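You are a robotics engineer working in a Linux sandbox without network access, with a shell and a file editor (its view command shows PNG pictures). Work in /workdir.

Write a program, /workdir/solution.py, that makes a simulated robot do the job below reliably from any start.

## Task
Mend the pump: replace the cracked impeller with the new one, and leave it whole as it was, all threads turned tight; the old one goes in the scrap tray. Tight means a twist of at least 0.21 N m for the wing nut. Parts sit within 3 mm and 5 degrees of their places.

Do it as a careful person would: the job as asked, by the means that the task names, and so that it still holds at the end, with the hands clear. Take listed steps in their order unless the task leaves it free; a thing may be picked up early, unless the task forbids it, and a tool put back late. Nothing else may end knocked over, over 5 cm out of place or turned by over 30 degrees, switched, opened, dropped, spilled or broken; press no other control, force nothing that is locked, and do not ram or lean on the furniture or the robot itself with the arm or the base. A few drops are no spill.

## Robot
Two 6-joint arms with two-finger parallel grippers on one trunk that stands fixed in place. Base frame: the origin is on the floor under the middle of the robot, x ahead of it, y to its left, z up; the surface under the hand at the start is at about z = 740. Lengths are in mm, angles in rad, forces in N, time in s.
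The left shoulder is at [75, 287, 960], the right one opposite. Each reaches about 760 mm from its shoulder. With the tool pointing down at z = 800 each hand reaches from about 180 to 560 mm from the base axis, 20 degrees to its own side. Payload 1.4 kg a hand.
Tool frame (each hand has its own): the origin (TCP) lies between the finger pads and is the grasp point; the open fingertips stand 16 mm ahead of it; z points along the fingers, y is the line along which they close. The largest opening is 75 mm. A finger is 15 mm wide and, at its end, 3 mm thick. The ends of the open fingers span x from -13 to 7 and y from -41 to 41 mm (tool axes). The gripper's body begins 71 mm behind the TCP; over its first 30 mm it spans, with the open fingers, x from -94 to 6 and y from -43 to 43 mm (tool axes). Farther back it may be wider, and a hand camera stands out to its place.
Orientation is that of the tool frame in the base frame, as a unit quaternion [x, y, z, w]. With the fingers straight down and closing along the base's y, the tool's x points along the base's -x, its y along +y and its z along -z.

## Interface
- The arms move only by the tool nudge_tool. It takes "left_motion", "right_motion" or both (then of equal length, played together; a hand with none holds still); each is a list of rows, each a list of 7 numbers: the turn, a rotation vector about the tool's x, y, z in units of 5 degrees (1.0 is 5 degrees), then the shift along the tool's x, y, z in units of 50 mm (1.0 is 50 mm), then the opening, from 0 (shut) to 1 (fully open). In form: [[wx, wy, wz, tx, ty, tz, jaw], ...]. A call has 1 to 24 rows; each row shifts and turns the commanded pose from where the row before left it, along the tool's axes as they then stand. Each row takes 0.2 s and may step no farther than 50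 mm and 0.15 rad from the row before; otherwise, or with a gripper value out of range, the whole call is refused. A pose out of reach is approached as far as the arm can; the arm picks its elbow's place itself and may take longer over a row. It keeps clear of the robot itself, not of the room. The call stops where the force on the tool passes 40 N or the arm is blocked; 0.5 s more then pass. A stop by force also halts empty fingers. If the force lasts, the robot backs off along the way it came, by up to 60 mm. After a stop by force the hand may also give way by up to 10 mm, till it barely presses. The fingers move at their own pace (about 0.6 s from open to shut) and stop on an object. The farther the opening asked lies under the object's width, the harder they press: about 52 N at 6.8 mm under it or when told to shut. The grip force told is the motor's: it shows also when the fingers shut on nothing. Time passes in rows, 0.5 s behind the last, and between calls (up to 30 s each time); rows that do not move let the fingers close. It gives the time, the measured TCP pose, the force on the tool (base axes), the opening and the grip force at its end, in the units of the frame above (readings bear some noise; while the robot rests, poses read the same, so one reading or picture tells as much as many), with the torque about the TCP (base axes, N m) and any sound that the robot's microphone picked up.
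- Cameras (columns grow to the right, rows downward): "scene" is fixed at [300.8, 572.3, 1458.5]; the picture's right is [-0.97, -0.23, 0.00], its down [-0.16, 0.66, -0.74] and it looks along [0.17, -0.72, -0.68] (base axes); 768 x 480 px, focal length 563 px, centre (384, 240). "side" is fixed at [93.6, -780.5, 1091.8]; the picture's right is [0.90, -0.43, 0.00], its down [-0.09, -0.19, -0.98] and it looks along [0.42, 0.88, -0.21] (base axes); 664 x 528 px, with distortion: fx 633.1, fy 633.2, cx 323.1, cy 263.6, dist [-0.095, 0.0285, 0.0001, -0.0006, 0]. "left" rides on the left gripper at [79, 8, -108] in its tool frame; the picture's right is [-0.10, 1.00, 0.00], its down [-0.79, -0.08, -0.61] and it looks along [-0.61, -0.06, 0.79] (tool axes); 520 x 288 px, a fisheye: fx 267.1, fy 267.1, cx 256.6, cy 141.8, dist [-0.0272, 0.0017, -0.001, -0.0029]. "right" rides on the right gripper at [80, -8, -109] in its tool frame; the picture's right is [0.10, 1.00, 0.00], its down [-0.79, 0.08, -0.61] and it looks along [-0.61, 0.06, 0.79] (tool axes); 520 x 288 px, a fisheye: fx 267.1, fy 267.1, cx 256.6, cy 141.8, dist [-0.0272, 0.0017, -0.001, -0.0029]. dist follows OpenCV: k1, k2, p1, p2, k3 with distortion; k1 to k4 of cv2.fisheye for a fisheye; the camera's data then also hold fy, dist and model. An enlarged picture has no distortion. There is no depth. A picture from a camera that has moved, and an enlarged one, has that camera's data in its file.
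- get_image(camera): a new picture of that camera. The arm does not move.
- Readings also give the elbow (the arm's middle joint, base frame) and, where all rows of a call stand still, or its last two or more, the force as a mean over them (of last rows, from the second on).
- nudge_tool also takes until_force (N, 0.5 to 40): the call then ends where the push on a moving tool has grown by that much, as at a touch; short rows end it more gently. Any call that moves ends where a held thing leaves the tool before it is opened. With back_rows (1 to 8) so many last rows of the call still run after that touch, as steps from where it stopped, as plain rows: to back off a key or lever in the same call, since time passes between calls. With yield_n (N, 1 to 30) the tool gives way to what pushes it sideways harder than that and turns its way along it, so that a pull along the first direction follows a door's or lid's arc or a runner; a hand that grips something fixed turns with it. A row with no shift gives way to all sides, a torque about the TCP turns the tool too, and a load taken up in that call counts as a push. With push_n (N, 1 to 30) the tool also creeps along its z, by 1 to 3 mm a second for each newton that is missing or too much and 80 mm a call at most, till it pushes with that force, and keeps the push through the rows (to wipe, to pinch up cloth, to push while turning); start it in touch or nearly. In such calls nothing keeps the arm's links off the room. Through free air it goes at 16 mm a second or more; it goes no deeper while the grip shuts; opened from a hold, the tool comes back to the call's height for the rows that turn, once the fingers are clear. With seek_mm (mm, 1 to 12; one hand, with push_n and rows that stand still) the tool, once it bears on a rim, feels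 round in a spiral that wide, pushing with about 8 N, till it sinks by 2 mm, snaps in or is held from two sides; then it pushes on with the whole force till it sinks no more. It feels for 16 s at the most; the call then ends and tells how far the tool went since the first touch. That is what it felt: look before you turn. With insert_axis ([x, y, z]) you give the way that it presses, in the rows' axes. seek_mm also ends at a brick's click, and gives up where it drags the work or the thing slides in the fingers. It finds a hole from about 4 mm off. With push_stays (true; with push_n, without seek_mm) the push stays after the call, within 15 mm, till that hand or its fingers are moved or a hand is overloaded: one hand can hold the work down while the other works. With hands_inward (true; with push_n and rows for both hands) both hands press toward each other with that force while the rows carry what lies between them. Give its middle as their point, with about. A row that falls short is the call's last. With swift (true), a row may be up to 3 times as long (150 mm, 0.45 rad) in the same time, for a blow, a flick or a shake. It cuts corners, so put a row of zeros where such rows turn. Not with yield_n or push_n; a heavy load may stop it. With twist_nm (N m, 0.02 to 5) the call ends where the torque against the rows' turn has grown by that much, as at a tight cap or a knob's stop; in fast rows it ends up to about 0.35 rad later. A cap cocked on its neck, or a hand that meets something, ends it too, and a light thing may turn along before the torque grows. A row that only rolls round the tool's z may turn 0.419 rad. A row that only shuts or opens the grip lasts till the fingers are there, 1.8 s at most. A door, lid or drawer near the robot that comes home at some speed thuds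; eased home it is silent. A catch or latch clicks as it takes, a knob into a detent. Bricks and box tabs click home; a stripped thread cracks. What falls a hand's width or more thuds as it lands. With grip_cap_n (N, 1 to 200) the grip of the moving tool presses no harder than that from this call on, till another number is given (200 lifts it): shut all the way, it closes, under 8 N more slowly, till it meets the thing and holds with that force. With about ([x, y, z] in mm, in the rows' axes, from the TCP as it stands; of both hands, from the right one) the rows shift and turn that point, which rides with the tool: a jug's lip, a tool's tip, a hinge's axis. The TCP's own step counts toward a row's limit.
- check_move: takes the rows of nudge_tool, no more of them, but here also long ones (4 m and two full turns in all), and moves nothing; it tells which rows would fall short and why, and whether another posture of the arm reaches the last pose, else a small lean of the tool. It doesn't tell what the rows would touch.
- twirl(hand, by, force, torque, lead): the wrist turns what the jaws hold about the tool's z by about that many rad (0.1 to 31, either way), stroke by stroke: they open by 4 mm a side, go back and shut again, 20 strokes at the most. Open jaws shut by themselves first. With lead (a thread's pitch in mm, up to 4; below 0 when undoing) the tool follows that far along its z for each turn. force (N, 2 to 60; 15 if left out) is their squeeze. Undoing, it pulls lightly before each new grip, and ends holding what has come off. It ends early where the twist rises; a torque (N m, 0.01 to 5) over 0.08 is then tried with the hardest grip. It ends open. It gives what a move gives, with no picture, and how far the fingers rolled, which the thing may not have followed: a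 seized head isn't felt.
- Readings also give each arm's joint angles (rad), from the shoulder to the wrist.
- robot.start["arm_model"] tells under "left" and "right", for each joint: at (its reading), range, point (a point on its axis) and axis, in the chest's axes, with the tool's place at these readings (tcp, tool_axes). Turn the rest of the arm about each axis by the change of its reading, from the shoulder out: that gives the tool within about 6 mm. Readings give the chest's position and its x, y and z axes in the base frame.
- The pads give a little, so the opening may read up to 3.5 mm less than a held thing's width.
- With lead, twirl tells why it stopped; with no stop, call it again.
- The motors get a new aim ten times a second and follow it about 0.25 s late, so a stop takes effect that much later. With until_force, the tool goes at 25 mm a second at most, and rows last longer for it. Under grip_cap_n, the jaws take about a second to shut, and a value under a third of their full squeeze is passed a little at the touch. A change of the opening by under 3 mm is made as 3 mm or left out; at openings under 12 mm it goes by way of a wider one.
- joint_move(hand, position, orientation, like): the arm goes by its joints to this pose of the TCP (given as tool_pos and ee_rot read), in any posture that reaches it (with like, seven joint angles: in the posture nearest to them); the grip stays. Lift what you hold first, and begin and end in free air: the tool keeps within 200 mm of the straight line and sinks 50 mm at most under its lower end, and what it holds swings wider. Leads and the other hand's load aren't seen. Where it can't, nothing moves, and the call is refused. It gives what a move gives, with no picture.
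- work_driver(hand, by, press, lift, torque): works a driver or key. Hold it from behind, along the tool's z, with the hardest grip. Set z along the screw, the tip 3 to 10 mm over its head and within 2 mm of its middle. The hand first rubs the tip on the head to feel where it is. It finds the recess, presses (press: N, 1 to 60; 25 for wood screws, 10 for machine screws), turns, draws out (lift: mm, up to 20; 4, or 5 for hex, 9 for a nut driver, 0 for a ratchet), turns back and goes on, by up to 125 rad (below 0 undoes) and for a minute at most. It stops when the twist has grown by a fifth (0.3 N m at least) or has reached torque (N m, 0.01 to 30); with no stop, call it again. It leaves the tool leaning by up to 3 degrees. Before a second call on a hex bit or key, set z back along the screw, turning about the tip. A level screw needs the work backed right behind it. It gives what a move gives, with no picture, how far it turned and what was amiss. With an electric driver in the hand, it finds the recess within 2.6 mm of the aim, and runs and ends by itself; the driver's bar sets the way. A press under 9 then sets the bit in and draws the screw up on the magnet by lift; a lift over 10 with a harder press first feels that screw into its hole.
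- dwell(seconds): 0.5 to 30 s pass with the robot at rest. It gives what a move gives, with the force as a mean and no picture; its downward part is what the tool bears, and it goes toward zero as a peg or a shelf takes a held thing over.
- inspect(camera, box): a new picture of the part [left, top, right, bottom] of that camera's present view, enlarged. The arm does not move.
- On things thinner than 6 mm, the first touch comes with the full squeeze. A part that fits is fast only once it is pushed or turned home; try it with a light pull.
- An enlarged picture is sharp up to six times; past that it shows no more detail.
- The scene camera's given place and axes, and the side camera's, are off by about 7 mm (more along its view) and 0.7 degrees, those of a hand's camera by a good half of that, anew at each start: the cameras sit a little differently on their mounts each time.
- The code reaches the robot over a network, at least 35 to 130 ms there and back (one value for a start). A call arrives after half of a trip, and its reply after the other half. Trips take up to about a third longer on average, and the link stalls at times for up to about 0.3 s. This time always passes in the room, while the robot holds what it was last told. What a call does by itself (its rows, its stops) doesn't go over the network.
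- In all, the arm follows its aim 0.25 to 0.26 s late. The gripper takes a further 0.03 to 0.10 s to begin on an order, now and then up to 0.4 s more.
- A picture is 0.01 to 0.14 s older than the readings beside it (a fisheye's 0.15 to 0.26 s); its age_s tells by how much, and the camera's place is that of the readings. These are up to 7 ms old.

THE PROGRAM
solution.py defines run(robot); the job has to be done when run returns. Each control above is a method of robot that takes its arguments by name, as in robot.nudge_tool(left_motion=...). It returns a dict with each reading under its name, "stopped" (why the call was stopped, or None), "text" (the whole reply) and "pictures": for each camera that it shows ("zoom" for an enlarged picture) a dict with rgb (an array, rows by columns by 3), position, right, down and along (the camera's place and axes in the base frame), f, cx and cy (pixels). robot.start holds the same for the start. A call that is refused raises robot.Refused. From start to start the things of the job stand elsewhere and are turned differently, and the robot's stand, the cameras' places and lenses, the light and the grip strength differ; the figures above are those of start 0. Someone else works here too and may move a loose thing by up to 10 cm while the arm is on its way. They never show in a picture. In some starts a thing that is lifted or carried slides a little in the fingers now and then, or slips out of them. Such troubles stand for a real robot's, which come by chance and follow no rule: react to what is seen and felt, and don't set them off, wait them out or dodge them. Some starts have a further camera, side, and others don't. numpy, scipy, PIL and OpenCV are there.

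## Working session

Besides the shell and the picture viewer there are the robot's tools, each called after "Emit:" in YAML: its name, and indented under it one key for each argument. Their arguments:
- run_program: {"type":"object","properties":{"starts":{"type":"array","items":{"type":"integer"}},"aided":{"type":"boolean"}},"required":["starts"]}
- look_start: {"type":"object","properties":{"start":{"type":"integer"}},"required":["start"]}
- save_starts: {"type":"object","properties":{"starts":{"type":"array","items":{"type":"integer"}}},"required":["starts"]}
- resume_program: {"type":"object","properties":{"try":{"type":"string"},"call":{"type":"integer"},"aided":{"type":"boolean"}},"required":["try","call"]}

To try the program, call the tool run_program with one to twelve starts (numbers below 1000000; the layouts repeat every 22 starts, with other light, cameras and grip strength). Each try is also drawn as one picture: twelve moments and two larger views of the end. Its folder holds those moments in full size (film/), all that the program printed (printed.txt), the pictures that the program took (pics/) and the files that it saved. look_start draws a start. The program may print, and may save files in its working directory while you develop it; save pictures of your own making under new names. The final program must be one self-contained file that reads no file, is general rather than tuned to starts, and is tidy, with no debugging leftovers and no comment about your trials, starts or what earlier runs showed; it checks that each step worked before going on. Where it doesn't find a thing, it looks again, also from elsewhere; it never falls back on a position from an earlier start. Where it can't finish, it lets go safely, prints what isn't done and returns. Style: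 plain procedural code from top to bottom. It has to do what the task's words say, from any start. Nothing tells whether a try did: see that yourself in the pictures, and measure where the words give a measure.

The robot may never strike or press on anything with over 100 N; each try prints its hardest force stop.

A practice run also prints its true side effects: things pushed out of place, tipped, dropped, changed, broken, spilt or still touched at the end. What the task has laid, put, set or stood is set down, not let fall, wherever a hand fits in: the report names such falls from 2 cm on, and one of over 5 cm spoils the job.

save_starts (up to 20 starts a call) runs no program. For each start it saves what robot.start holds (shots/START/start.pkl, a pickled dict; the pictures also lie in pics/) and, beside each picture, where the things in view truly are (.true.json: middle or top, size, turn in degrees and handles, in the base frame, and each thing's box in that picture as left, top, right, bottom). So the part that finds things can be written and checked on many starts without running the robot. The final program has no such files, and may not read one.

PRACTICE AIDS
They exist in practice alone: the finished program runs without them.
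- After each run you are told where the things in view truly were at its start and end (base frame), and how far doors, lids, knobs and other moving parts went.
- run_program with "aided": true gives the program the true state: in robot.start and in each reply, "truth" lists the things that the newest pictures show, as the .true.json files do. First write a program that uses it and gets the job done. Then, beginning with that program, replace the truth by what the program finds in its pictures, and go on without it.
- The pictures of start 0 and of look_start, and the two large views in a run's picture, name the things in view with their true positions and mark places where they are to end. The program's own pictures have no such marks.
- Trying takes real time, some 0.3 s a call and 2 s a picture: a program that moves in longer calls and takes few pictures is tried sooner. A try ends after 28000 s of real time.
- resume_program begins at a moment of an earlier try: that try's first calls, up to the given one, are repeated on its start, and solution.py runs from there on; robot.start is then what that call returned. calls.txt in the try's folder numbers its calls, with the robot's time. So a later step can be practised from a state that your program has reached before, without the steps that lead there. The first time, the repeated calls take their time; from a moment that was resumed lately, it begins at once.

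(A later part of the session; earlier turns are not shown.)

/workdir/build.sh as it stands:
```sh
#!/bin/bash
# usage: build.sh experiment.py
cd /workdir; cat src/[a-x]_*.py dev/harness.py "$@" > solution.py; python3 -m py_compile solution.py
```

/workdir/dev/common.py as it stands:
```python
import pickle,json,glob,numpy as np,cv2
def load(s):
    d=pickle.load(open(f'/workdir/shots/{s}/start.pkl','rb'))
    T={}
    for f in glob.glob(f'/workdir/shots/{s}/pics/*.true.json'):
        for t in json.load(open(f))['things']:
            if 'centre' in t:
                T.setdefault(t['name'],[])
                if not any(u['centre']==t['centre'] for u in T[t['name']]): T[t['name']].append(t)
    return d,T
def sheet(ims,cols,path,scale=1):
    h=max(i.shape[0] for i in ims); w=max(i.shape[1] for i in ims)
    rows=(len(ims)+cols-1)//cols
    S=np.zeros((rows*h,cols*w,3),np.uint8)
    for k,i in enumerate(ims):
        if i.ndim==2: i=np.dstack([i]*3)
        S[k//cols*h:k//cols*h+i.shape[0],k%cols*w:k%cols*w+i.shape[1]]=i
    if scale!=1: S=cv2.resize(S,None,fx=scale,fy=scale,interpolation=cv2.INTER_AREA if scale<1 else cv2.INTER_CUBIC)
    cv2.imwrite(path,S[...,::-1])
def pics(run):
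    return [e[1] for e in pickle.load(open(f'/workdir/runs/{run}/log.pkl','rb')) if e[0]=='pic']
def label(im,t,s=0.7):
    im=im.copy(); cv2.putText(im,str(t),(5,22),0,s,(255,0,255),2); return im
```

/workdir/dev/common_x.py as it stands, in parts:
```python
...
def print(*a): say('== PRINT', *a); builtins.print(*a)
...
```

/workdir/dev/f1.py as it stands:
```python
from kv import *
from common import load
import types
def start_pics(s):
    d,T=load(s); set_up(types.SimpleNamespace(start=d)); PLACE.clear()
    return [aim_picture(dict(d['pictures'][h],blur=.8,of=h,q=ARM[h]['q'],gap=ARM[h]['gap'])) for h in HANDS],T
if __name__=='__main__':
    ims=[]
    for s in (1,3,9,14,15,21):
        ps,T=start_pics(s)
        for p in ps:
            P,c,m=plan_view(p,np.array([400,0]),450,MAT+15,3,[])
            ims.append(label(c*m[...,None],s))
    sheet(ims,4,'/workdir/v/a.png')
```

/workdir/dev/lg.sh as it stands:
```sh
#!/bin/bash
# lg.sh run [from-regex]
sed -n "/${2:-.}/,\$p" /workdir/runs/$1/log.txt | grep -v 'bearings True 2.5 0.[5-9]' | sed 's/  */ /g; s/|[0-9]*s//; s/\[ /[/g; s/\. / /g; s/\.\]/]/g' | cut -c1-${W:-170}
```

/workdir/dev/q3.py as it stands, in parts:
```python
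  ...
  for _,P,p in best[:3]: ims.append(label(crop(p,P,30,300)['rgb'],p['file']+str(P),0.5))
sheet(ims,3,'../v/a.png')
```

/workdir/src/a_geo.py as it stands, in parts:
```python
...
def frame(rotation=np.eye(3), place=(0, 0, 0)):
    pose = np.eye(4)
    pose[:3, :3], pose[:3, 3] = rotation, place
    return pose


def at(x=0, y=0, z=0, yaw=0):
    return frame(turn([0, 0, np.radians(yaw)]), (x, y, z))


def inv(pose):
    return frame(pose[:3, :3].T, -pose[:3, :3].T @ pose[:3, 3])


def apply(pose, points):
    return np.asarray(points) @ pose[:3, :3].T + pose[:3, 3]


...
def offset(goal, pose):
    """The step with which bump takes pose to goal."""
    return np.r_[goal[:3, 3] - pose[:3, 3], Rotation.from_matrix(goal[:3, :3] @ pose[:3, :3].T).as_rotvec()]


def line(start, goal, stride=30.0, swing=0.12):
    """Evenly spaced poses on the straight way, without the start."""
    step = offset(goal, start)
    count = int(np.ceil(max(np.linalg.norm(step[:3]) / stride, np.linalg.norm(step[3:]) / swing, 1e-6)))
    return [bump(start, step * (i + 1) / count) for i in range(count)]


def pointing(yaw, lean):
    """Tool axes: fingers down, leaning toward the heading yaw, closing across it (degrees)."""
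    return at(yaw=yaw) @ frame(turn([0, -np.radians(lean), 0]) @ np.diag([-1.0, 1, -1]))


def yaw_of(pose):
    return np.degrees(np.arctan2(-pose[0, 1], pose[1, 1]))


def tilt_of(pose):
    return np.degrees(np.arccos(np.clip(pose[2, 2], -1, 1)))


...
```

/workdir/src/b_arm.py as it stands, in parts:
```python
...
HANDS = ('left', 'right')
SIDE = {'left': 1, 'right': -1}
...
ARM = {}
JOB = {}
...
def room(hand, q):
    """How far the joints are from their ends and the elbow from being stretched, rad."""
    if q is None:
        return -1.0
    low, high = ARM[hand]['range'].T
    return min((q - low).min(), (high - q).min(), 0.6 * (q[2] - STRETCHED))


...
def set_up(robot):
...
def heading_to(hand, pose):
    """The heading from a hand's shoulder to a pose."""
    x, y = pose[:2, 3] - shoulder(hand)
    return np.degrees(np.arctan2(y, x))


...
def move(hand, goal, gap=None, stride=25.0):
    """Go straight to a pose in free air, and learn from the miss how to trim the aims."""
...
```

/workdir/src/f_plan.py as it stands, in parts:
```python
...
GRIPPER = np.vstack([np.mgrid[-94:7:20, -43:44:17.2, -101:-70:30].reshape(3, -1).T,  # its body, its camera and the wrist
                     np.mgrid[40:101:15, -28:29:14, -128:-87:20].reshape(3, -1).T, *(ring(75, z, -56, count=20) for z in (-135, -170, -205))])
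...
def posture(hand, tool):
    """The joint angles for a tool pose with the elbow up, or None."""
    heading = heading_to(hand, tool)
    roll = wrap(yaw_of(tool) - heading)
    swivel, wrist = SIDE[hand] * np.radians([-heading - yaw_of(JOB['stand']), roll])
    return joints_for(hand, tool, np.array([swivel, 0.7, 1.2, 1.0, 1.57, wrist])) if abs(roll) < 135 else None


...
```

View /workdir/runs/041_start139/film.png

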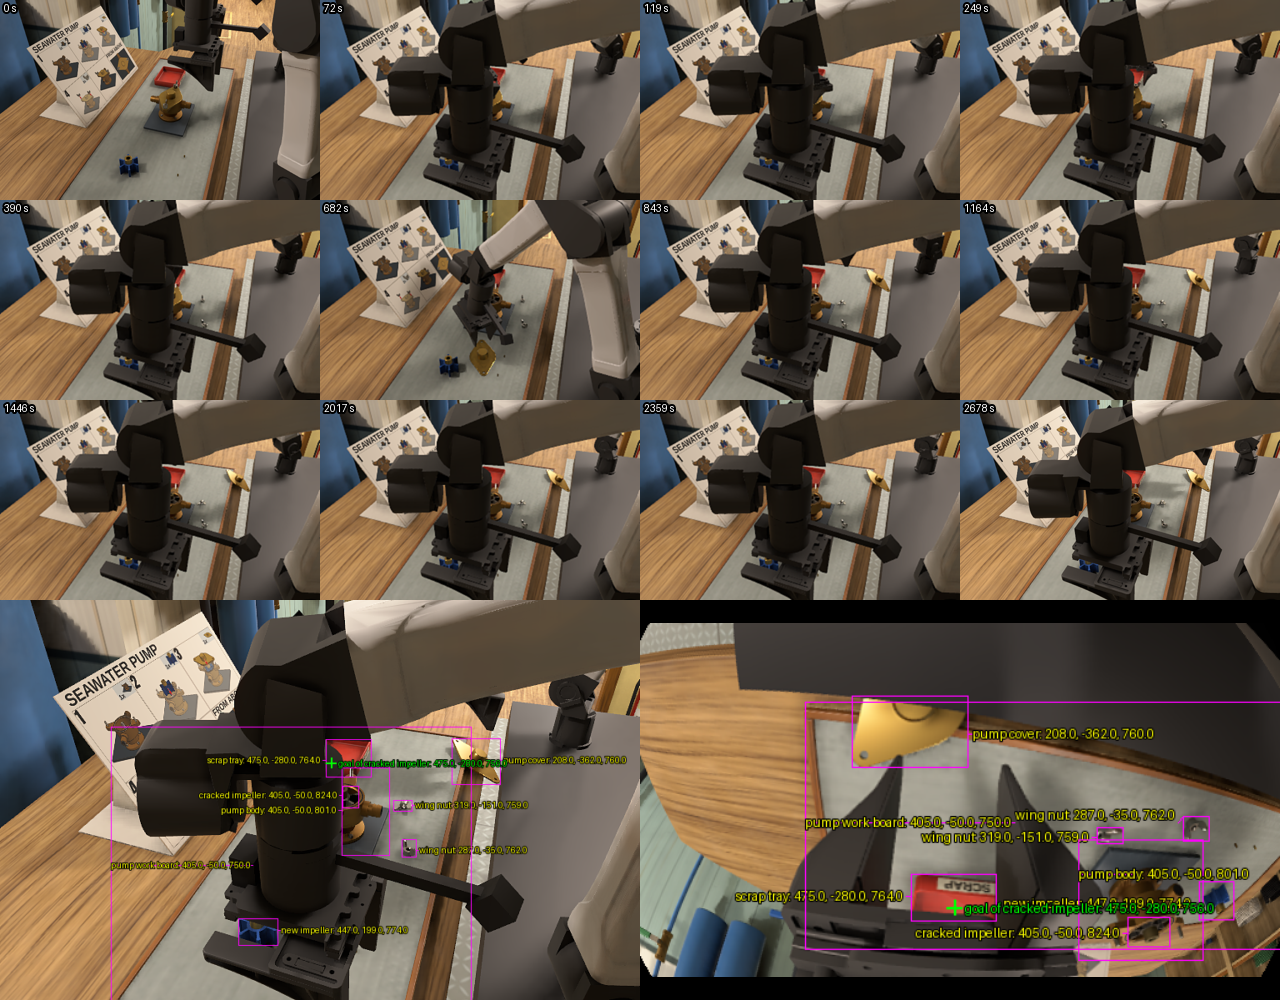

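```bash
cd /workdir; W=210 dev/lg.sh 041_start139 '^#442' | sed -n '1,52p' | sed -E "s/array//g"
```

```text
#442 anyhow [16 -12 852] (2.1, '[41.6 -35.4 802.1] yaw -38.8 tilt 19.6')
#442 == comb cover [83.2 -23.5 758.7] yaw 143.6 tilt 9.1 ('true', (([85., -24., 770]), -127.0, 9, [748.0, 793.0]))
#442 way cover right [-2.8 4.9 20.6] yaw -60.0 tilt 35.0
#444 travel right [85.4 -29.4 837.2] yaw 83.3 tilt 35.4 err [-0.4 -0.1 3.1] 44.9
#446 spot cover True 1 0.71 [84.2 -25.1 759.1] yaw 142.7 tilt 8.9 [1 -1.6 0.4 -0.8 -0.2 -0.9] ('true', (([85., -24., 770]), -127.0, 9, [748.0, 793.0]))
#449 spot cover True 1 0.77 [84.3 -26.1 759.2] yaw 142.7 tilt 9.0 [0.1 -1 0.2 0 0.1 0.1] ('true', (([85., -24., 770]), -127.0, 9, [748.0, 793.0]))
#456 pinch cover [87 -31.6 779.8] yaw 82.2 tilt 34.9 F [-0.2 0.11 0.2 ] T [0.05 -0.01 -0.03] gap 30.2 57.6
#456 parking (None,) [-90 -225 752] yaw 60.5 tilt 0.0
#458 nudge_tool right 6 t 771.4 [290.3, -272.1, 808.2] F [-2.0, -0.5, -1.0] T [0.02, 0.08, 0.06] gap 30.2 58.2 ["right hand out of reach, approached as far as the arm can: row 4 (row 4: the arm would meet the r
#458 travel right [-116.6 -224 814.4] yaw 1.3 tilt 30.0 err [-21 1 11.7] 30.2
#460 examine True 0.0 30.2 2 0.79 [-119.2 -224.7 794.1] yaw 56.7 tilt 30.7 [-4.8 -0 0.7 -0.3 25.4 -0.4] ('true', (([-114., -223., 803]), 149.0, 31, [753.0, 853.0]))
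#461 nudge_tool right 5 t 773.1 [280.1, -272.9, 806.7] F [2.3, 0.5, -2.7] T [0.06, 0.06, 0.02] gap 30.2 58.0 ["right hand out of reach, approached as far as the arm can: row 2 (row 2: the arm would meet the rob
#461 carry err [-39.5 -1 5.5] trim [-5.3 3.8 -7.1]
#462 nudge_tool right 15 t 775.5 [261.0, -277.1, 800.9] F [-3.1, 1.9, 5.5] T [-0.15, -0.11, -0.02] gap 30.2 58.1 ["right hand out of reach, approached as far as the arm can: row 9 (row 9: the arm would meet the
#462 bear 0 [-150.1 -230.7 786.4] yaw 54.8 tilt 36.3 F [-3 2 6] 30.2
#463 bear 3 [-151.2 -229.7 785.6] yaw 54.7 tilt 36.3 F [1 1 0] 30.2
#463 !! set_down something is in the way of the cover
#463 [-148.1 -229.1 805.8] yaw 1.3 tilt 24.3 F [1.03 0.87 0.1 ] T [-0.04 -0.1 0.03] gap 30.2 58.0
#463 == PRINT Mishap: something is in the way of the cover.
#463 == free hands
#463 parking (None,) [0 165 772.9] yaw 105.4 tilt 20.4
#464 nudge_tool right 24 t 778.0 [238.6, -280.8, 825.5] F [-0.7, 0.6, -5.0] T [0.01, -0.04, -0.01] gap 30.2 58.1 ["right hand out of reach, approached as far as the arm can: row 2 (row 2: the arm would meet the
#465 nudge_tool right 24 t 778.9 [238.7, -280.8, 825.5] F [-1.2, 1.5, -3.1] T [0.03, -0.03, -0.01] gap 30.2 57.5 ["right hand out of reach, approached as far as the arm can: row 1 (row 1: the arm would meet the
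#466 travel right [-110.9 -204.8 814.5] yaw 8.1 tilt 20.1 err [-109.2 -367.9 -8.8] 30.2
#468 examine True 0.0 30.2 1 0.63 [-115.9 -205.3 793.5] yaw 61.6 tilt 37.9 [0.3 -0 -0.5 0.2 -2.7 0.6] ('true', (([-108., -202., 803]), 154.0, 38, [746.0, 860.0]))
#469 nudge_tool right 24 t 782.2 [251.5, -289.1, 835.8] F [2.8, 1.9, -4.4] T [0.01, -0.09, -0.05] gap 30.2 57.8 ["right hand out of reach, approached as far as the arm can: row 2 (row 2: the arm would meet the 
#471 carry err [-28.9 -250.8 -7.8] trim [2 9.7 0.4]
#474 bear 0 [-49.7 -121.6 766.5] yaw 73.0 tilt 36.7 F [-10 -11 20] 30.0
#477 nudge_tool right 11 t 809.1 [179.4, -404.3, 848.5] F [0.0, 0.7, 0.3] T [0.0, -0.05, 0.01] gap 45.1 0.0 ["right hand out of reach, approached as far as the arm can: row 3 (row 3: the arm would meet the robo
#477 let go [-230.6 -360.3 853.8] yaw -6.6 tilt 15.9 F [0.02 0.7 0.3 ] T [-0 -0.05 0.01] gap 45.1 0.0
#479 spot cover False 1 0.07 [-180 -313.2 752.2] yaw 49.4 tilt 0.0 [1 1.3 0.2 0 0 4.1] ('true', (([-197., -312., 760]), 143.0, 22, [720.0, 799.0]))
#479 !! park the cover does not stand where it was put
#479 [-230.6 -360.2 854 ] yaw -6.6 tilt 15.8 F [0.02 0.7 0.3 ] T [-0 -0.05 0.01] gap 45.1 0.0
#479 == PRINT Mishap: the cover does not stand where it was put.
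#480 nudge_tool right 3 t 810.6 [179.4, -404.2, 848.4] F [1.2, 0.3, 0.8] T [0.02, -0.05, -0.03] gap 45.1 0.1 ["right hand out of reach, approached as far as the arm can: row 1 (row 1: the arm would meet the rob
#484 travel right [-162.9 -302.3 988.8] yaw -1.7 tilt 0.5 err [1.7 1 -1.2] 45.1
#486 travel left [-77.1 82.8 962.5] yaw -47.2 tilt 15.3 err [-2.4 2 -2.5] 75.0
#487 recognise r 95 [0 0] 0.6 [1.6 0.8 752.6] yaw 0.5 tilt 0.3
#487 recognise r 95 [-57 -33] 0.61 [1.6 0.7 752.5] yaw 0.5 tilt 0.3
#488 bearings True 8 0.73 [0.89 1.65 2.05 -0.18 -0.36 0.47]
#490 travel left [-74.9 79.5 966 ] yaw -47.5 tilt 16.1 err [-0.2 -1.2 1 ] 75.0
#491 bearings True 4 0.63 [-0.33 -1.23 -1.29 0.14 0.07 0.03]
#493 travel left [-96.9 249.3 963.8] yaw -26.2 tilt 15.8 err [1.5 0.1 -1.2] 75.0
#494 bearings True 4 0.62 [2.31 0.36 -1.37 -0.27 -0.22 -0.06]
#496 travel left [-133.3 280.5 964.1] yaw -23.4 tilt 0.3 err [-0.1 -0.9 -0.9] 75.0
#497 bearings True 4 0.78 [-3.39 -0.71 -3.27 0.44 0.54 -0.63]
#499 travel left [-142.3 437.1 989.6] yaw -1.8 tilt 0.3 err [0.2 0.7 -0.4] 75.0
#501 travel right [-88.9 -59.8 959.7] yaw 32.1 tilt 15.2 err [4.2 -1.3 -5.3] 75.0
#502 recognise r 95 [0 0] 0.73 [1 0.7 750.9] yaw -0.0 tilt 0.3
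#502 recognise r 95 [21 12] 0.72 [0.6 0.2 752.8] yaw 0.0 tilt 0.7
#503 bearings True 8 0.74 [0.03 0.47 0.23 0.05 0.06 0.01]
#505 travel right [-89.4 -58.4 964.3] yaw 32.3 tilt 16.2 err [3.8 0 -0.7] 75.0
```

```bash
cd /workdir; grep -n "#45[6-9]\|#46[0-5]" runs/041_start139/log.txt | cut -c1-420 | head -20; echo; grep -l "would meet" runs/0[234]*/log.txt; grep -h "out of reach" runs/03[47]*/log.txt runs/040*/log.txt | cut -c1-300 | head; sed -n 455,466p runs/041_start139/calls.txt; python3 - <<'E'
import pickle
d=pickle.load(open('/workdir/shots/0/start.pkl','rb'))
m=d['arm_model']['right']
for k,v in m.items(): print(k,v)
E
```

```text
173:#456|1060s pinch cover [ 87.  -31.6 779.8] yaw 82.2 tilt 34.9 F [-0.2   0.11  0.2 ] T [ 0.05 -0.01 -0.03] gap 30.2 57.6
174:#456|1060s parking (None,) [ -90. -225.  752.] yaw 60.5 tilt 0.0
175:#458|1070s    nudge_tool right 6  t 771.4 [290.3, -272.1, 808.2] F [-2.0, -0.5, -1.0] T [0.02, 0.08, 0.06] gap 30.2 58.2 ["right hand out of reach, approached as far as the arm can: row 4 (row 4: the arm would meet the robot's body; short by 19.0 mm and 0.017 rad)"]
176:#458|1070s travel right [-116.6 -224.   814.4] yaw 1.3 tilt 30.0 err [-21.    1.   11.7] 30.2
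177:#460|1072s bearings True 2.5 0.6 [ 1.84  3.11 -0.69 -0.15 -0.5  -0.2 ]
178:#460|1072s examine True 0.0 30.2 2 0.79 [-119.2 -224.7  794.1] yaw 56.7 tilt 30.7 [-4.8 -0.   0.7 -0.3 25.4 -0.4] ('true', (array([-114., -223.,  803.]), 149.0, 31, [753.0, 853.0]))
179:#461|1074s    nudge_tool right 5  t 773.1 [280.1, -272.9, 806.7] F [2.3, 0.5, -2.7] T [0.06, 0.06, 0.02] gap 30.2 58.0 ["right hand out of reach, approached as far as the arm can: row 2 (row 2: the arm would meet the robot's body; short by 7.0 mm and 0.052 rad)"]
180:#461|1074s carry err [-39.5  -1.    5.5] trim [-5.3  3.8 -7.1]
181:#462|1078s    nudge_tool right 15  t 775.5 [261.0, -277.1, 800.9] F [-3.1, 1.9, 5.5] T [-0.15, -0.11, -0.02] gap 30.2 58.1 ["right hand out of reach, approached as far as the arm can: row 9 (row 9: the arm would meet the robot's body; short by 4.0 mm and 0.017 rad)"]
182:#462|1078s bear 0 [-150.1 -230.7  786.4] yaw 54.8 tilt 36.3 F [-3.  2.  6.] 30.2
183:#463|1081s bear 3 [-151.2 -229.7  785.6] yaw 54.7 tilt 36.3 F [1. 1. 0.] 30.2
184:#463|1081s !! set_down something is in the way of the cover
185:#463|1081s  [-148.1 -229.1  805.8] yaw 1.3 tilt 24.3 F [1.03 0.87 0.1 ] T [-0.04 -0.1   0.03] gap 30.2 58.0
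186:#463|1081s == PRINT Mishap: something is in the way of the cover.
187:#463|1081s == free hands
188:#463|1082s parking (None,) [  0.  165.  772.9] yaw 105.4 tilt 20.4
189:#464|1084s    nudge_tool right 24  t 778.0 [238.6, -280.8, 825.5] F [-0.7, 0.6, -5.0] T [0.01, -0.04, -0.01] gap 30.2 58.1 ["right hand out of reach, approached as far as the arm can: row 2 (row 2: the arm would meet the robot's body; short by 32.0 mm and 0.105 rad)"]
190:#465|1086s    nudge_tool right 24  t 778.9 [238.7, -280.8, 825.5] F [-1.2, 1.5, -3.1] T [0.03, -0.03, -0.01] gap 30.2 57.5 ["right hand out of reach, approached as far as the arm can: row 1 (row 1: the arm would meet the robot's body; short by 40.0 mm and 0.087 rad)"]

runs/041_start139/log.txt
455 763.7 s nudge_tool
456 764.7 s nudge_tool
457 770.0 s nudge_tool
458 771.4 s nudge_tool
459 771.4 s get_image
460 771.5 s inspect
461 773.1 s nudge_tool
462 775.5 s nudge_tool
463 776.7 s nudge_tool
464 778.0 s nudge_tool
465 778.9 s nudge_tool
466 780.5 s nudge_tool
at [0.43371, 0.09146, 0.0, 1.59733, 1.44234, 1.56085, 0.43371]
range [[-2.58309, 3.01942], [-1.53589, 2.05949], [0.0, 0.0], [0.03491, 3.05433], [-1.53589, 1.53589], [0.03491, 3.10669], [-2.05949, 2.05949]]
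point [[60.0, -300.0, -40.9], [78.1, -291.6, 0.0], [78.1, -291.6, 0.0], [100.0, -281.5, 262.9], [327.2, -176.3, 293.7], [363.7, -159.4, 220.1], [328.1, -175.5, 184.4]]
axis [[0.0, 0.0, 1.0], [-0.4202, 0.9074, 0.0], [0.0, 0.0, 0.0], [-0.4202, 0.9074, 0.0], [-0.4202, 0.9074, 0.0], [-0.9074, -0.4202, -0.0105], [0.0054, 0.0134, -0.9999]]
slides [False, False, False, False, False, False, False]
tcp [284.8, -173.7, 53.1]
tool_axes [[-1.0, 0.0001, -0.0054], [0.0, 0.9999, 0.0134], [0.0054, 0.0134, -0.9999]]
```

```bash
cd /workdir; cat > dev/o3.py <<'E'
def run(robot):
    set_up(robot); JOB['stand'] = np.eye(4); rng = np.random.default_rng(0); out = []
    for hand in HANDS: move(hand, at(400, SIDE[hand] * 330, 920) @ pointing(0, 0))
    for i in range(700):
        hand = HANDS[i % 2]; s = SIDE[hand]
        P = at(rng.uniform(200, 380), s * rng.uniform(-100, 520), rng.uniform(765, 980))
        lean = rng.uniform(-30, 50); goal = P @ pointing(heading_to(hand, P) + rng.choice([0, 1]) * rng.uniform(-120, 120), lean)
        q = posture(hand, goal)
        if room(hand, q) < 0.03: continue
        start = ARM[hand]['aim']; mid = at(400, goal[1, 3], 920) @ pointing(0, 0)
        poses = [start, mid, at(420, goal[1, 3], goal[2, 3]) @ frame(goal[:3, :3]), goal]
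        steps = [offset(inv(a) @ b, np.eye(4)).round(8) for a, b in zip(poses, poses[1:])]
        rows = [[*(np.degrees(st[3:]) / 5).tolist(), *(st[:3] / 50).tolist(), 1] for st in steps]
        try: text = robot.check_move(**{hand + '_motion': rows})['text']
        except robot.Refused as e: text = 'REFUSED ' + str(e)
        out.append((hand, goal, q, text))
    pickle.dump(out, open('probe.pkl', 'wb'))
E
./build.sh dev/o3.py
```

```text
(no output)
```

Emit:
run_program:
  starts: [5]
  aided: true

```text
start 5: the program ran to its end; ended at 31 s after 618 calls; force stops 0; side effects: none; picture: runs/042_start5/film.png
truly, at the start (base frame, mm): new impeller middle [385.0, 151.0, 774.0], turned 132.0 degrees; pump cover middle [405.0, -50.0, 843.0], turned -90.0 degrees; wing nut middle [405.0, 8.0, 846.0], turned -90.0 degrees; wing nut middle [405.0, -108.0, 846.0], turned -90.0 degrees; scrap tray top [475.0, -280.0, 756.0], turned -90.0 degrees; pump body middle [405.0, -50.0, 801.0], turned -90.0 degrees; pump work board middle [405.0, -50.0, 750.0], turned -90.0 degrees; scrap tray middle [475.0, -280.0, 764.0], turned -90.0 degrees
truly, at the end (base frame, mm): new impeller middle [385.0, 151.0, 774.0], turned 132.0 degrees; pump cover middle [405.0, -50.0, 843.0], turned -90.0 degrees; wing nut middle [405.0, 8.0, 846.0], turned -90.0 degrees; wing nut middle [405.0, -108.0, 846.0], turned -90.0 degrees; scrap tray top [475.0, -280.0, 756.0], turned -90.0 degrees; scrap tray middle [475.0, -280.0, 764.0], turned -90.0 degrees; pump body middle [405.0, -50.0, 801.0], turned -90.0 degrees; pump work board middle [405.0, -50.0, 750.0], turned -90.0 degrees; pump leaflet middle [703.0, -43.0, 873.0], turned -90.0 degrees
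```

```bash
cd /workdir/dev; cat > q5.py <<'E'
exec(open('kv.py').read())
from f1 import start_pics
start_pics(5); JOB['stand']=np.eye(4)
out=pickle.load(open('../runs/042_start5/probe.pkl','rb'))
from collections import Counter
print(Counter(re.sub(r'-?[\d.]+','N',t)[:230] for *_,t in out).most_common(8))
rows=[]
for hand,goal,q,t in out:
    bad='robot' in t and 'meet' in t
    other=('short' in t) and not bad
    rows.append((bad,other,hand,goal,q))
for bad,other,hand,goal,q in sorted(rows,key=lambda r:-r[4][2])[:130]:
    print(int(bad),int(other),hand[0],(goal[:3,3]*[1,SIDE[hand],1]).round(),q,round(tilt_of(goal*[1,1,-1,1])))
E
python3 q5.py | cut -c1-900 | head -140
```

```text
[('every row is in reach', 435), ('right hand would fall short: row N (row N: joint N at its end (N is at the shoulder); short by N mm and N rad; another posture of the arm reaches the last pose)', 36), ('right hand would fall short: row N, N (row N: joint N at its end (N is at the shoulder); short by N mm and N rad; another posture of the arm reaches the last pose)', 29), ('left hand would fall short: row N, N (row N: joint N at its end (N is at the shoulder); short by N mm and N rad; another posture of the arm reaches the last pose)', 26), ('left hand would fall short: row N (row N: joint N at its end (N is at the shoulder); short by N mm and N rad; another posture of the arm reaches the last pose)', 22), ("right hand would fall short: row N (row N: the arm would meet the robot's body; short by N mm and N rad; no clear posture reaches the last pose from here; it does with the tool turn
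1 0 r [263. 167. 829.] [ 0.58 -0.4   3.01 -0.31  1.57 -0.  ] 48
1 0 r [266. 425. 765.] [-0.55  0.15  3.   -0.73  1.57 -0.  ] 41
0 0 l [327. 271. 800.] [ 0.11  0.    3.   -0.73  1.57  0.  ] 50
1 0 l [266. 264. 799.] [-0.26 -0.15  2.99 -0.18  0.82 -0.91] 50
1 0 r [222. 361. 788.] [-0.62 -0.29  2.97  0.08  1.11 -0.85] 34
0 0 r [327. 299. 772.] [ 0.    0.2   2.96 -0.81  1.57 -0.  ] 45
1 0 r [253. 183. 775.] [ 0.54 -0.02  2.95 -0.39  1.57 -0.  ] 35
1 0 r [301. 384. 806.] [-0.33 -0.14  2.94 -0.43  1.57 -0.  ] 44
1 0 r [239. 176. 777.] [ 0.48 -0.05  2.94 -0.3   1.3  -0.41] 35
1 0 r [266. 445. 771.] [-0.61  0.11  2.94 -0.61  1.57 -0.  ] 40
1 0 r [201. 386. 767.] [-0.55 -0.1   2.93 -0.03  1.57 -0.  ] 19
1 0 l [264. 432. 804.] [-0.58 -0.18  2.92 -0.3   1.57  0.  ] 40
1 0 l [246. 420. 813.] [-0.58 -0.32  2.92 -0.09  1.57  0.  ] 36
1 0 l [212. 499. 798.] [-0.92 -0.1   2.92 -0.38  1.57  0.  ] 40
1 0 l [226. 440. 874.] [-0.7  -0.79  2.9   0.22  1.57  0.  ] 47
0 0 l [279. 263. 851.] [ 0.17 -0.59  2.89  0.12  1.57  0.  ] 41
1 0 l [229. 255. 839.] [ 0.26 -0.65  2.88  0.38  1.57  0.  ] 31
1 0 l [239. 197. 825.] [ 0.81 -0.38  2.88  0.16  2.11  0.77] 41
0 0 l [304. 479. 775.] [-0.63  0.29  2.86 -0.85  1.57  0.  ] 48
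1 0 r [212. 366. 825.] [-0.41 -0.52  2.86  0.38  1.57 -0.  ] 24
0 0 l [272. 335. 860.] [-0.17 -0.64  2.85  0.23  1.57  0.  ] 40
1 0 r [272. 325. 801.] [ 0.13 -0.16  2.83  0.07  2.09  0.86] 37
0 0 l [213.  98. 847.] [ 0.92 -0.38  2.83 -0.04  1.57  0.  ] 42
1 0 l [280. 348. 772.] [-0.22  0.03  2.82 -0.18  1.57  0.  ] 27
0 0 r [284. 228. 793.] [ 0.08 -0.04  2.82 -0.11  1.07 -0.76] 39
0 0 l [255. 298. 823.] [ 0.01 -0.38  2.81  0.24  1.57  0.  ] 26
1 0 l [235. 319. 777.] [-0.11 -0.06  2.81  0.12  1.57  0.  ] 16
1 0 l [224. 484. 807.] [-0.84 -0.13  2.8  -0.11  1.57  0.  ] 34
0 0 r [232. 223. 812.] [ 0.42 -0.29  2.8   0.25  1.57 -0.  ] 22
0 0 l [253. 269. 841.] [ 0.16 -0.49  2.79  0.33  1.57  0.  ] 29
0 0 r [350. 304. 818.] [ 0.09 -0.05  2.79 -0.35  1.82  0.26] 45
1 0 l [297. 231. 804.] [ 0.28 -0.11  2.78 -0.09  1.57  0.  ] 32
0 0 l [213. 262. 880.] [ 0.57 -0.84  2.77  0.75  2.06  0.76] 37
1 0 r [264. 503. 793.] [-0.78  0.08  2.75 -0.36  1.57 -0.  ] 39
1 0 r [277. 419. 768.] [-0.5   0.13  2.75 -0.21  1.57 -0.  ] 27
1 0 l [252. 267. 898.] [ 0.17 -0.81  2.74  0.54  1.57  0.  ] 39
1 0 l [204.  38. 810.] [ 1.07  0.02  2.74 -0.34  1.57  0.  ] 41
1 0 l [248. 484. 789.] [-0.78  0.04  2.73 -0.18  1.57  0.  ] 32
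0 0 r [258. 475. 867.] [-0.72 -0.38  2.73  0.07  1.57 -0.  ] 42
0 0 r [355. 374. 836.] [-0.25 -0.09  2.73 -0.28  1.57 -0.  ] 45
1 0 r [210. 419. 933.] [-0.67 -1.03  2.72  0.62  1.57 -0.  ] 48
0 0 l [237. 499. 839.] [-0.84 -0.21  2.7   0.02  1.57  0.  ] 36
0 0 r [304. 163. 819.] [ 0.51 -0.07  2.7  -0.11  1.57 -0.  ] 36
1 0 r [270. 192. 793.] [ 0.47 -0.01  2.69  0.05  1.57 -0.  ] 24
0 0 l [367. 344. 782.] [ 0.04  0.25  2.68 -0.44  2.06  0.56] 45
0 0 l [325. 167. 817.] [ 0.73  0.06  2.68 -0.2   2.23  0.73] 49
1 0 r [295. 168. 821.] [ 0.73 -0.06  2.68  0.01  2.1   0.74] 41
0 0 l [267. 107. 852.] [ 0.75 -0.22  2.68 -0.01  1.57  0.  ] 40
0 0 r [293. 451. 844.] [-0.58 -0.19  2.68  0.    1.55 -0.02] 37
0 0 l [273. 279. 803.] [ 0.33 -0.05  2.67  0.34  2.11  1.24] 33
0 0 r [232. 408. 818.] [-0.56 -0.17  2.67  0.33  1.57 -0.  ] 18
0 0 r [339. 204. 853.] [ 0.33 -0.18  2.66 -0.06  1.57 -0.  ] 41
0 0 r [302. 222. 897.] [ 0.31 -0.49  2.64  0.29  1.57 -0.  ] 40
0 0 r [286. 261. 931.] [ 0.04 -0.74  2.64  0.48  1.33 -0.24] 45
0 0 r [361. 161. 800.] [ 0.43  0.18  2.64 -0.41  1.57 -0.  ] 42
1 0 l [200. 432. 772.] [-0.54  0.15  2.64  0.45  2.06  1.75] 28
0 0 r [230. 348. 775.] [-0.28  0.13  2.63  0.31  1.57 -0.  ] 5
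0 0 l [230. 439. 803.] [-0.69 -0.03  2.63  0.25  1.55 -0.07] 17
0 0 l [241. 289. 791.] [ 0.48  0.14  2.62  0.47  1.78 -1.17] 13
0 0 l [377. 423. 856.] [-0.37 -0.05  2.62 -0.28  1.59  0.01] 48
0 0 l [307. 454. 770.] [-0.41  0.25  2.62 -0.2   2.    0.68] 36
0 0 r [214. 250. 850.] [-0.28 -0.12  2.61  0.8   1.24  1.13] 21
0 0 l [251. 353. 842.] [-0.27 -0.25  2.61  0.49  1.57  0.  ] 17
0 0 r [263. 151. 824.] [ 0.63 -0.09  2.61  0.18  1.57 -0.  ] 25
0 0 r [212. 418. 847.] [-0.37 -0.24  2.6   0.76  1.64 -1.78] 4
0 0 r [284. 109. 838.] [ 0.71 -0.08  2.6  -0.01  1.57 -0.  ] 36
0 0 r [259. 431. 765.] [-0.53  0.2   2.6   0.11  1.85  0.86] 21
0 0 l [252. 495. 858.] [-0.84 -0.22  2.6   0.16  1.45 -0.17] 35
0 0 l [259. 316. 791.] [-0.08  0.05  2.6   0.32  1.57  0.  ] 10
1 0 l [217. 362. 919.] [-0.38 -0.79  2.59  0.8   1.57  0.  ] 31
0 0 r [293. 401. 843.] [-0.43 -0.16  2.58  0.25  1.51 -0.12] 27
0 0 l [239. 311. 810.] [ 0.11 -0.02  2.58  0.56  1.55 -0.89] 2
0 0 l [215. 178. 828.] [ 0.66 -0.13  2.57  0.48  1.57  0.  ] 12
0 0 l [348. 198. 815.] [ 0.34  0.06  2.57 -0.09  1.57  0.  ] 34
1 0 l [221. 384. 877.] [-0.48 -0.44  2.57  0.68  1.57  0.  ] 19
0 0 r [264. 254. 834.] [ 0.25 -0.16  2.57  0.49  1.77  0.68] 18
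0 0 l [296. 337. 865.] [ 0.13 -0.24  2.57  0.48  2.19  1.04] 40
0 0 l [252.  37. 776.] [ 0.94  0.28  2.57 -0.33  1.57  0.  ] 36
0 0 r [253. 148. 841.] [ 0.71 -0.16  2.57  0.32  1.72  0.33] 25
1 0 r [214. 138. 800.] [0.63 0.05 2.57 0.52 1.58 1.86] 0
0 0 r [377. 493. 797.] [-0.55  0.31  2.57 -0.57  1.57 -0.  ] 48
0 0 l [207. 288. 884.] [-0.2  -0.47  2.56  1.05  1.59  1.55] 1
0 0 l [303. 388. 911.] [-0.36 -0.48  2.56  0.37  1.55 -0.02] 39
0 0 r [342. 396. 834.] [-0.33 -0.04  2.56  0.03  1.57 -0.  ] 34
1 0 r [221. 315. 942.] [ 0.12 -0.89  2.55  0.91  1.89  0.46] 37
1 0 r [201. 393. 819.] [-0.58 -0.04  2.55  0.59  1.57 -0.  ] 2
0 0 l [208. 498. 877.] [-0.93 -0.32  2.55  0.4   1.57  0.  ] 29
0 0 r [234. 449. 922.] [-0.71 -0.58  2.54  0.55  1.57 -0.  ] 36
0 0 l [353. 303. 824.] [-0.01  0.01  2.54  0.06  1.57  0.  ] 30
1 0 r [211. 273. 796.] [ 0.74  0.3   2.53  0.63  1.89 -0.77] 26
0 0 r [348. 376. 843.] [-0.26 -0.06  2.53  0.09  1.57 -0.  ] 33
0 0 r [201. 347. 910.] [-0.44 -0.63  2.52  1.    1.26 -0.87] 23
0 0 r [365. 342. 837.] [0.09 0.05 2.52 0.07 2.18 0.8 ] 44
0 0 r [258. 271. 828.] [ 0.11 -0.07  2.52  0.74  1.27 -1.73] 17
0 0 r [245. 296. 829.] [ 0.02 -0.06  2.52  0.59  1.57 -0.  ] 5
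0 1 l [202. 477. 816.] [-1.2   0.06  2.51  0.57  1.43  1.54] 8
0 0 l [259. 268. 809.] [0.16 0.04 2.51 0.47 1.57 0.  ] 7
0 1 l [238. -19. 792.] [ 1.06  0.31  2.51 -0.42  1.57  0.  ] 43
0 0 l [353. 321. 881.] [-0.07 -0.21  2.51  0.21  1.57  0.  ] 36
0 0 l [205. 449. 826.] [-0.73 -0.05  2.51  0.66  1.4  -1.43] 10
0 0 l [224.  91. 845.] [ 0.92 -0.1   2.51  0.29  1.63  0.13] 26
0 0 l [233. 502. 958.] [-0.86 -0.61  2.51  0.42  1.57  0.  ] 47
0 0 l [328. 340. 912.] [-0.13 -0.39  2.5   0.38  1.62  0.07] 37
0 0 r [224. 437. 877.] [-0.51 -0.29  2.5   0.71  2.04  1.11] 29
0 0 l [270. 452. 814.] [-0.63  0.05  2.5   0.25  1.57  0.  ] 20
0 0 r [233. 417. 951.] [-0.96 -0.66  2.49  0.79  0.93 -0.81] 46
0 0 r [275. 323. 959.] [ 0.18 -0.71  2.49  0.73  2.1   0.61] 46
0 0 r [374. 412. 886.] [-0.34 -0.14  2.49  0.03  1.57 -0.  ] 44
0 0 l [344.  23. 767.] [ 0.77  0.51  2.49 -0.71  1.57  0.  ] 49
0 0 l [374. 308. 787.] [ 0.06  0.24  2.48 -0.05  1.86  0.51] 31
0 0 r [342. 498. 773.] [-0.61  0.34  2.48 -0.29  1.57 -0.  ] 35
0 0 l [319. 453. 787.] [-0.53  0.22  2.48  0.01  1.57  0.  ] 25
1 0 r [206. 110. 770.] [ 0.97  0.25  2.47  0.4   1.4  -1.49] 10
0 0 r [334. 428. 795.] [-0.44  0.19  2.47  0.02  1.57 -0.  ] 26
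0 0 r [230. 400. 770.] [-0.53  0.28  2.47  0.39  1.57 -0.  ] 0
0 0 l [210. 385. 813.] [-0.52  0.09  2.47  0.63  1.57  0.  ] 3
0 0 r [217. 375. 793.] [-0.44  0.2   2.47  0.56  1.57 -0.  ] 5
0 0 l [278. 394. 862.] [ 0.1   0.04  2.46  0.69  2.05 -1.45] 27
0 0 l [297. 191. 825.] [0.43 0.02 2.46 0.32 1.57 0.  ] 19
0 0 r [243. 487. 877.] [-0.81 -0.21  2.46  0.43  1.53 -0.07] 27
1 0 r [205. 111. 765.] [ 0.92  0.3   2.45  0.24  1.57 -0.  ] 9
0 0 l [334. 404. 826.] [-0.17  0.08  2.45  0.26  2.11  0.96] 36
0 0 r [274. 169. 880.] [ 0.55 -0.23  2.45  0.49  1.57 -0.  ] 24
0 0 r [239. 160. 938.] [ 0.91 -0.52  2.45  0.72  2.07  0.73] 40
0 0 r [318.  12. 866.] [ 0.84  0.09  2.45 -0.26  1.57  0.  ] 49
0 0 r [285. 356. 870.] [-0.69 -0.05  2.45  0.77  1.21  1.5 ] 21
0 0 l [296. 336. 975.] [-0.15 -0.69  2.44  0.62  1.57  0.  ] 44
0 0 l [222. 210. 865.] [ 0.41 -0.17  2.44  0.8   1.63  0.68] 5
0 0 r [254. 190. 844.] [0.18 0.02 2.43 0.72 1.38 1.39] 11
0 0 l [220. 160. 850.] [ 0.76 -0.09  2.43  0.66  1.46 -0.68] 10
```

```bash
cd /workdir/dev; cat > q6.py <<'E'
exec(open('kv.py').read())
from f1 import start_pics
start_pics(5); JOB['stand']=np.eye(4)
out=pickle.load(open('../runs/042_start5/probe.pkl','rb'))
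from collections import Counter
for k,v in Counter(re.sub(r'-?[\d.]+','N',t)[:130] for *_,t in out).most_common(12): print(v,k)
R=[]
for hand,goal,q,t in out:
    if 'meet' in t or 'every row' in t:
        s=SIDE[hand]
        R.append(('meet' in t,q[2],goal,s,t))
bad=np.array([r[0] for r in R]); print(bad.sum(),len(R))
best=[]
for x in range(-100,141,20):
  for z in range(-260,1,20):
    P=np.array([apply(r[2],[x,0,z]) for r in R])
    v=P[:,0]
    best.append(((v[~bad]<v[bad].max()).sum(),x,z,v[bad].max()))
print(sorted(best)[:6])
import itertools
P=np.array([apply(r[2],[80,0,-110])*[1,r[3],1] for r in R])
im=np.full((500,1300,3),255,np.uint8)
for p,b in zip(P,bad):
    cv2.circle(im,(int(p[1]+150),int(450-p[0])),3,(0,0,255) if b else (0,160,0),-1)
    cv2.circle(im,(int(p[2]-700+750),int(450-p[0])),3,(0,0,255) if b else (0,160,0),-1)
for x in (0,100,200,300): cv2.line(im,(0,450-x),(1300,450-x),(200,200,200))
cv2.imwrite('../v/a.png',im)
E
python3 q6.py
```

```text
435 every row is in reach
36 right hand would fall short: row N (row N: joint N at its end (N is at the shoulder); short by N mm and N rad; another posture of 
29 right hand would fall short: row N, N (row N: joint N at its end (N is at the shoulder); short by N mm and N rad; another posture 
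26 left hand would fall short: row N, N (row N: joint N at its end (N is at the shoulder); short by N mm and N rad; another posture o
24 right hand would fall short: row N (row N: the arm would meet the robot's body; short by N mm and N rad; no clear posture reaches 
22 left hand would fall short: row N (row N: joint N at its end (N is at the shoulder); short by N mm and N rad; another posture of t
21 left hand would fall short: row N (row N: the arm would meet the robot's body; short by N mm and N rad; no clear posture reaches t
10 right hand would fall short: row N, N, N (row N: joint N at its end (N is at the shoulder); short by N mm and N rad; another postu
4 left hand would fall short: row N, N, N (row N: joint N at its end (N is at the shoulder); short by N mm and N rad; another postur
3 left hand would fall short: row N, N (row N: joint N at its end (N is at the shoulder); short by N mm and N rad; no clear posture 
3 left hand would fall short: row N, N, N (row N: joint N at its end (N is at the shoulder); short by N mm and N rad; no clear postu
2 right hand would fall short: row N, N, N (row N: joint N at its end (N is at the shoulder); short by N mm and N rad; no clear post
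45 480
[(np.int64(93), -40, -180, np.float64(238.72225966187727)), (np.int64(99), -60, -200, np.float64(247.9330016528608)), (np.int64(100), -60, -180, np.float64(255.0362627443976)), (np.int64(103), -40, -160, np.float64(247.67042449864192)), (np.int64(104), -60, -220, np.float64(243.3282409372655)), (np.int64(106), -20, -140, np.float64(241.5842798753617))]
```

View /workdir/v/a.png

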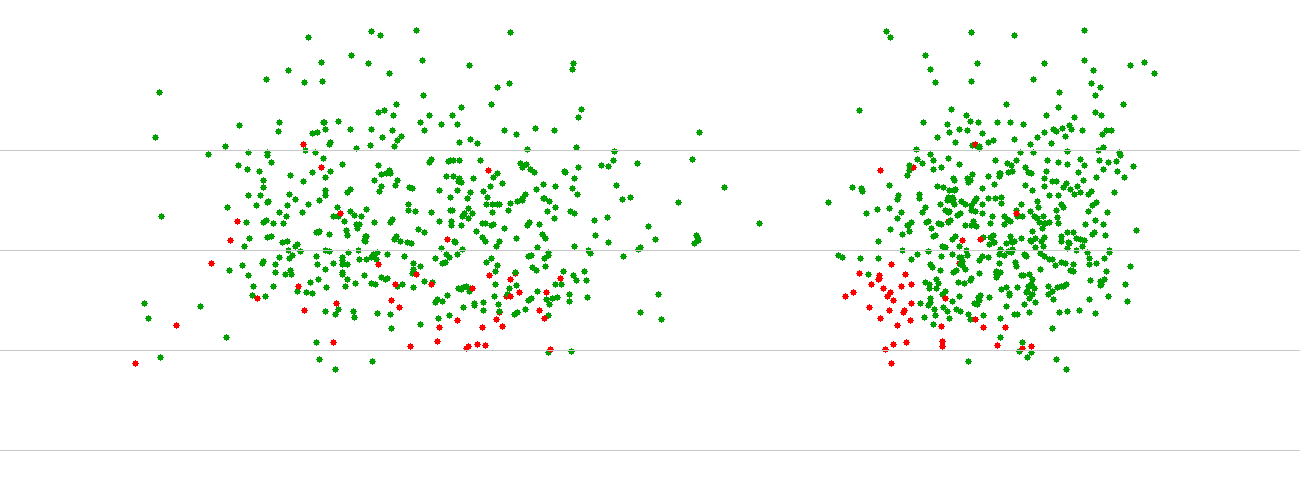

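```bash
cd /workdir/dev; cat >> q6.py <<'E'
G=np.array([apply(r[2],GRIPPER) for r in R])
res=[]
for X in range(60,220,10):
  for Z in range(760,1100,10):
    m=np.maximum(G[...,0]-X,G[...,2]-Z).min(1)
    t=m[bad].max()
    res.append((int((m[~bad]<t).sum()),int((m[bad]>0).sum())+int((m[~bad]<0).sum()),X,Z,round(t)))
print(sorted(res)[:5]); print(sorted(res,key=lambda r:r[1])[:5])
_,_,X,Z,_=sorted(res,key=lambda r:r[1])[0]
m=np.maximum(G[...,0]-X,G[...,2]-Z).min(1)
for r,mm,b,g in zip(R,m,bad,G):
    if b and mm>0 or not b and mm<0: print(b,round(mm),round(r[1],2),r[2][:3,3].round(),round(yaw_of(r[2])),r[2][:3,2],g[g[:,0].argmin()].round(),r[4][30:130])
E
python3 q6.py | tail -n +15
```

```text
[(82, 38, 90, 890, 64), (82, 39, 100, 900, 54), (82, 41, 80, 880, 74), (82, 42, 70, 870, 84), (82, 43, 110, 910, 44)]
[(248, 21, 150, 840, 112), (235, 21, 150, 850, 102), (264, 21, 170, 840, 112), (258, 22, 160, 840, 112), (248, 22, 160, 850, 102)]
True 20 2.64 [200. 432. 772.] 130 [-0.31  0.36 -0.88] [136. 441. 879.] w 3 (row 3: the arm would meet the robot's body; short by 43.0 mm and 0.0 rad; no clear posture reac
True 27 2.27 [202.   1. 828.] -65 [ 0.18 -0.37 -0.91] [ 114.   20. 1028.] w 3 (row 3: the arm would meet the robot's body; short by 19.0 mm and 0.0 rad; no clear posture reac
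True 31 2.57 [ 214. -138.  800.] -70 [ 0.   -0.01 -1.  ] [154. -52. 928.] ow 3 (row 3: the arm would meet the robot's body; short by 9.0 mm and 0.0 rad; no clear posture reac
True 10 1.9 [207. -17. 784.] 107 [ 0.02 -0.06 -1.  ] [113.  50. 985.] ow 3 (row 3: the arm would meet the robot's body; short by 45.0 mm and 0.0 rad; no clear posture rea
True 18 2.53 [ 211. -273.  796.] 89 [-0.   -0.43 -0.9 ] [ 137. -163.  894.] ow 3 (row 3: the arm would meet the robot's body; short by 15.0 mm and 0.0 rad; no clear posture rea
True 15 1.68 [209.  38. 783.] -91 [ 0.    0.31 -0.95] [133. -77. 961.] w 3 (row 3: the arm would meet the robot's body; short by 21.0 mm and 0.0 rad; no clear posture reac
True 22 2.9 [226. 440. 874.] 40 [ 0.56  0.47 -0.69] [  80.  396. 1023.] w 3 (row 3: the arm would meet the robot's body; short by 5.0 mm and 0.0 rad; no clear posture reach
True 4 2.83 [ 272. -325.  801.] -48 [ 0.4  -0.44 -0.8 ] [ 147. -228.  844.] ow 3 (row 3: the arm would meet the robot's body; short by 11.0 mm and 0.0 rad; no clear posture rea
True 24 2.86 [ 212. -366.  825.] -24 [ 0.38 -0.17 -0.91] [  68. -334.  900.] ow 3 (row 3: the arm would meet the robot's body; short by 25.0 mm and 0.0 rad; no clear posture rea
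False -12 2.57 [252.  37. 776.] -54 [ 0.35 -0.47 -0.81] [138. 146. 821.] 
True 104 2.59 [217. 362. 919.] 22 [ 0.47  0.19 -0.86] [ 66. 333. 978.] w 3 (row 3: the arm would meet the robot's body; short by 51.0 mm and 0.0 rad; no clear posture reac
True 9 2.47 [ 206. -110.  770.] 141 [-0.14  0.11 -0.98] [108. -87. 923.] ow 3 (row 3: the arm would meet the robot's body; short by 62.0 mm and 0.0 rad; no clear posture rea
True 24 2.88 [229. 255. 839.] -15 [ 0.49 -0.13 -0.86] [ 76. 267. 898.] w 3 (row 3: the arm would meet the robot's body; short by 20.0 mm and 0.0 rad; no clear posture reac
True 89 2.57 [221. 384. 877.] 28 [ 0.28  0.15 -0.95] [ 88. 346. 967.] w 3 (row 3: the arm would meet the robot's body; short by 27.0 mm and 0.0 rad; no clear posture reac
True 78 2.72 [ 210. -419.  933.] -38 [ 0.58 -0.46 -0.67] [  60. -378. 1080.] ow 3 (row 3: the arm would meet the robot's body; short by 46.0 mm and 0.0 rad; no clear posture rea
True 112 2.55 [ 221. -315.  942.] -25 [ 0.55 -0.25 -0.8 ] [  67. -274.  984.] ow 3 (row 3: the arm would meet the robot's body; short by 40.0 mm and 0.0 rad; no clear posture rea
True 8 2.34 [273. 128. 796.] -142 [ 0.25  0.19 -0.95] [107.  56. 954.] w 3 (row 3: the arm would meet the robot's body; short by 17.0 mm and 0.0 rad; no clear posture reac
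True 64 2.74 [252. 267. 898.] -10 [ 0.62 -0.11 -0.78] [ 92. 266. 935.] w 3 (row 3: the arm would meet the robot's body; short by 29.0 mm and 0.0 rad; no clear posture reac
True 90 2.27 [202. 114. 859.] -114 [-0.01 -0.03 -1.  ] [107.  75. 997.] w 3 (row 3: the arm would meet the robot's body; short by 7.0 mm and 0.0 rad; no clear posture reach
True 50 2.55 [ 201. -393.  819.] -33 [ 0.04 -0.02 -1.  ] [  98. -358.  943.] ow 3 (row 3: the arm would meet the robot's body; short by 4.0 mm and 0.0 rad; no clear posture reac
True 3 2.78 [297. 231. 804.] -16 [ 0.51 -0.15 -0.85] [142. 247. 860.] w 3 (row 3: the arm would meet the robot's body; short by 14.0 mm and 0.0 rad; no clear posture reac
```

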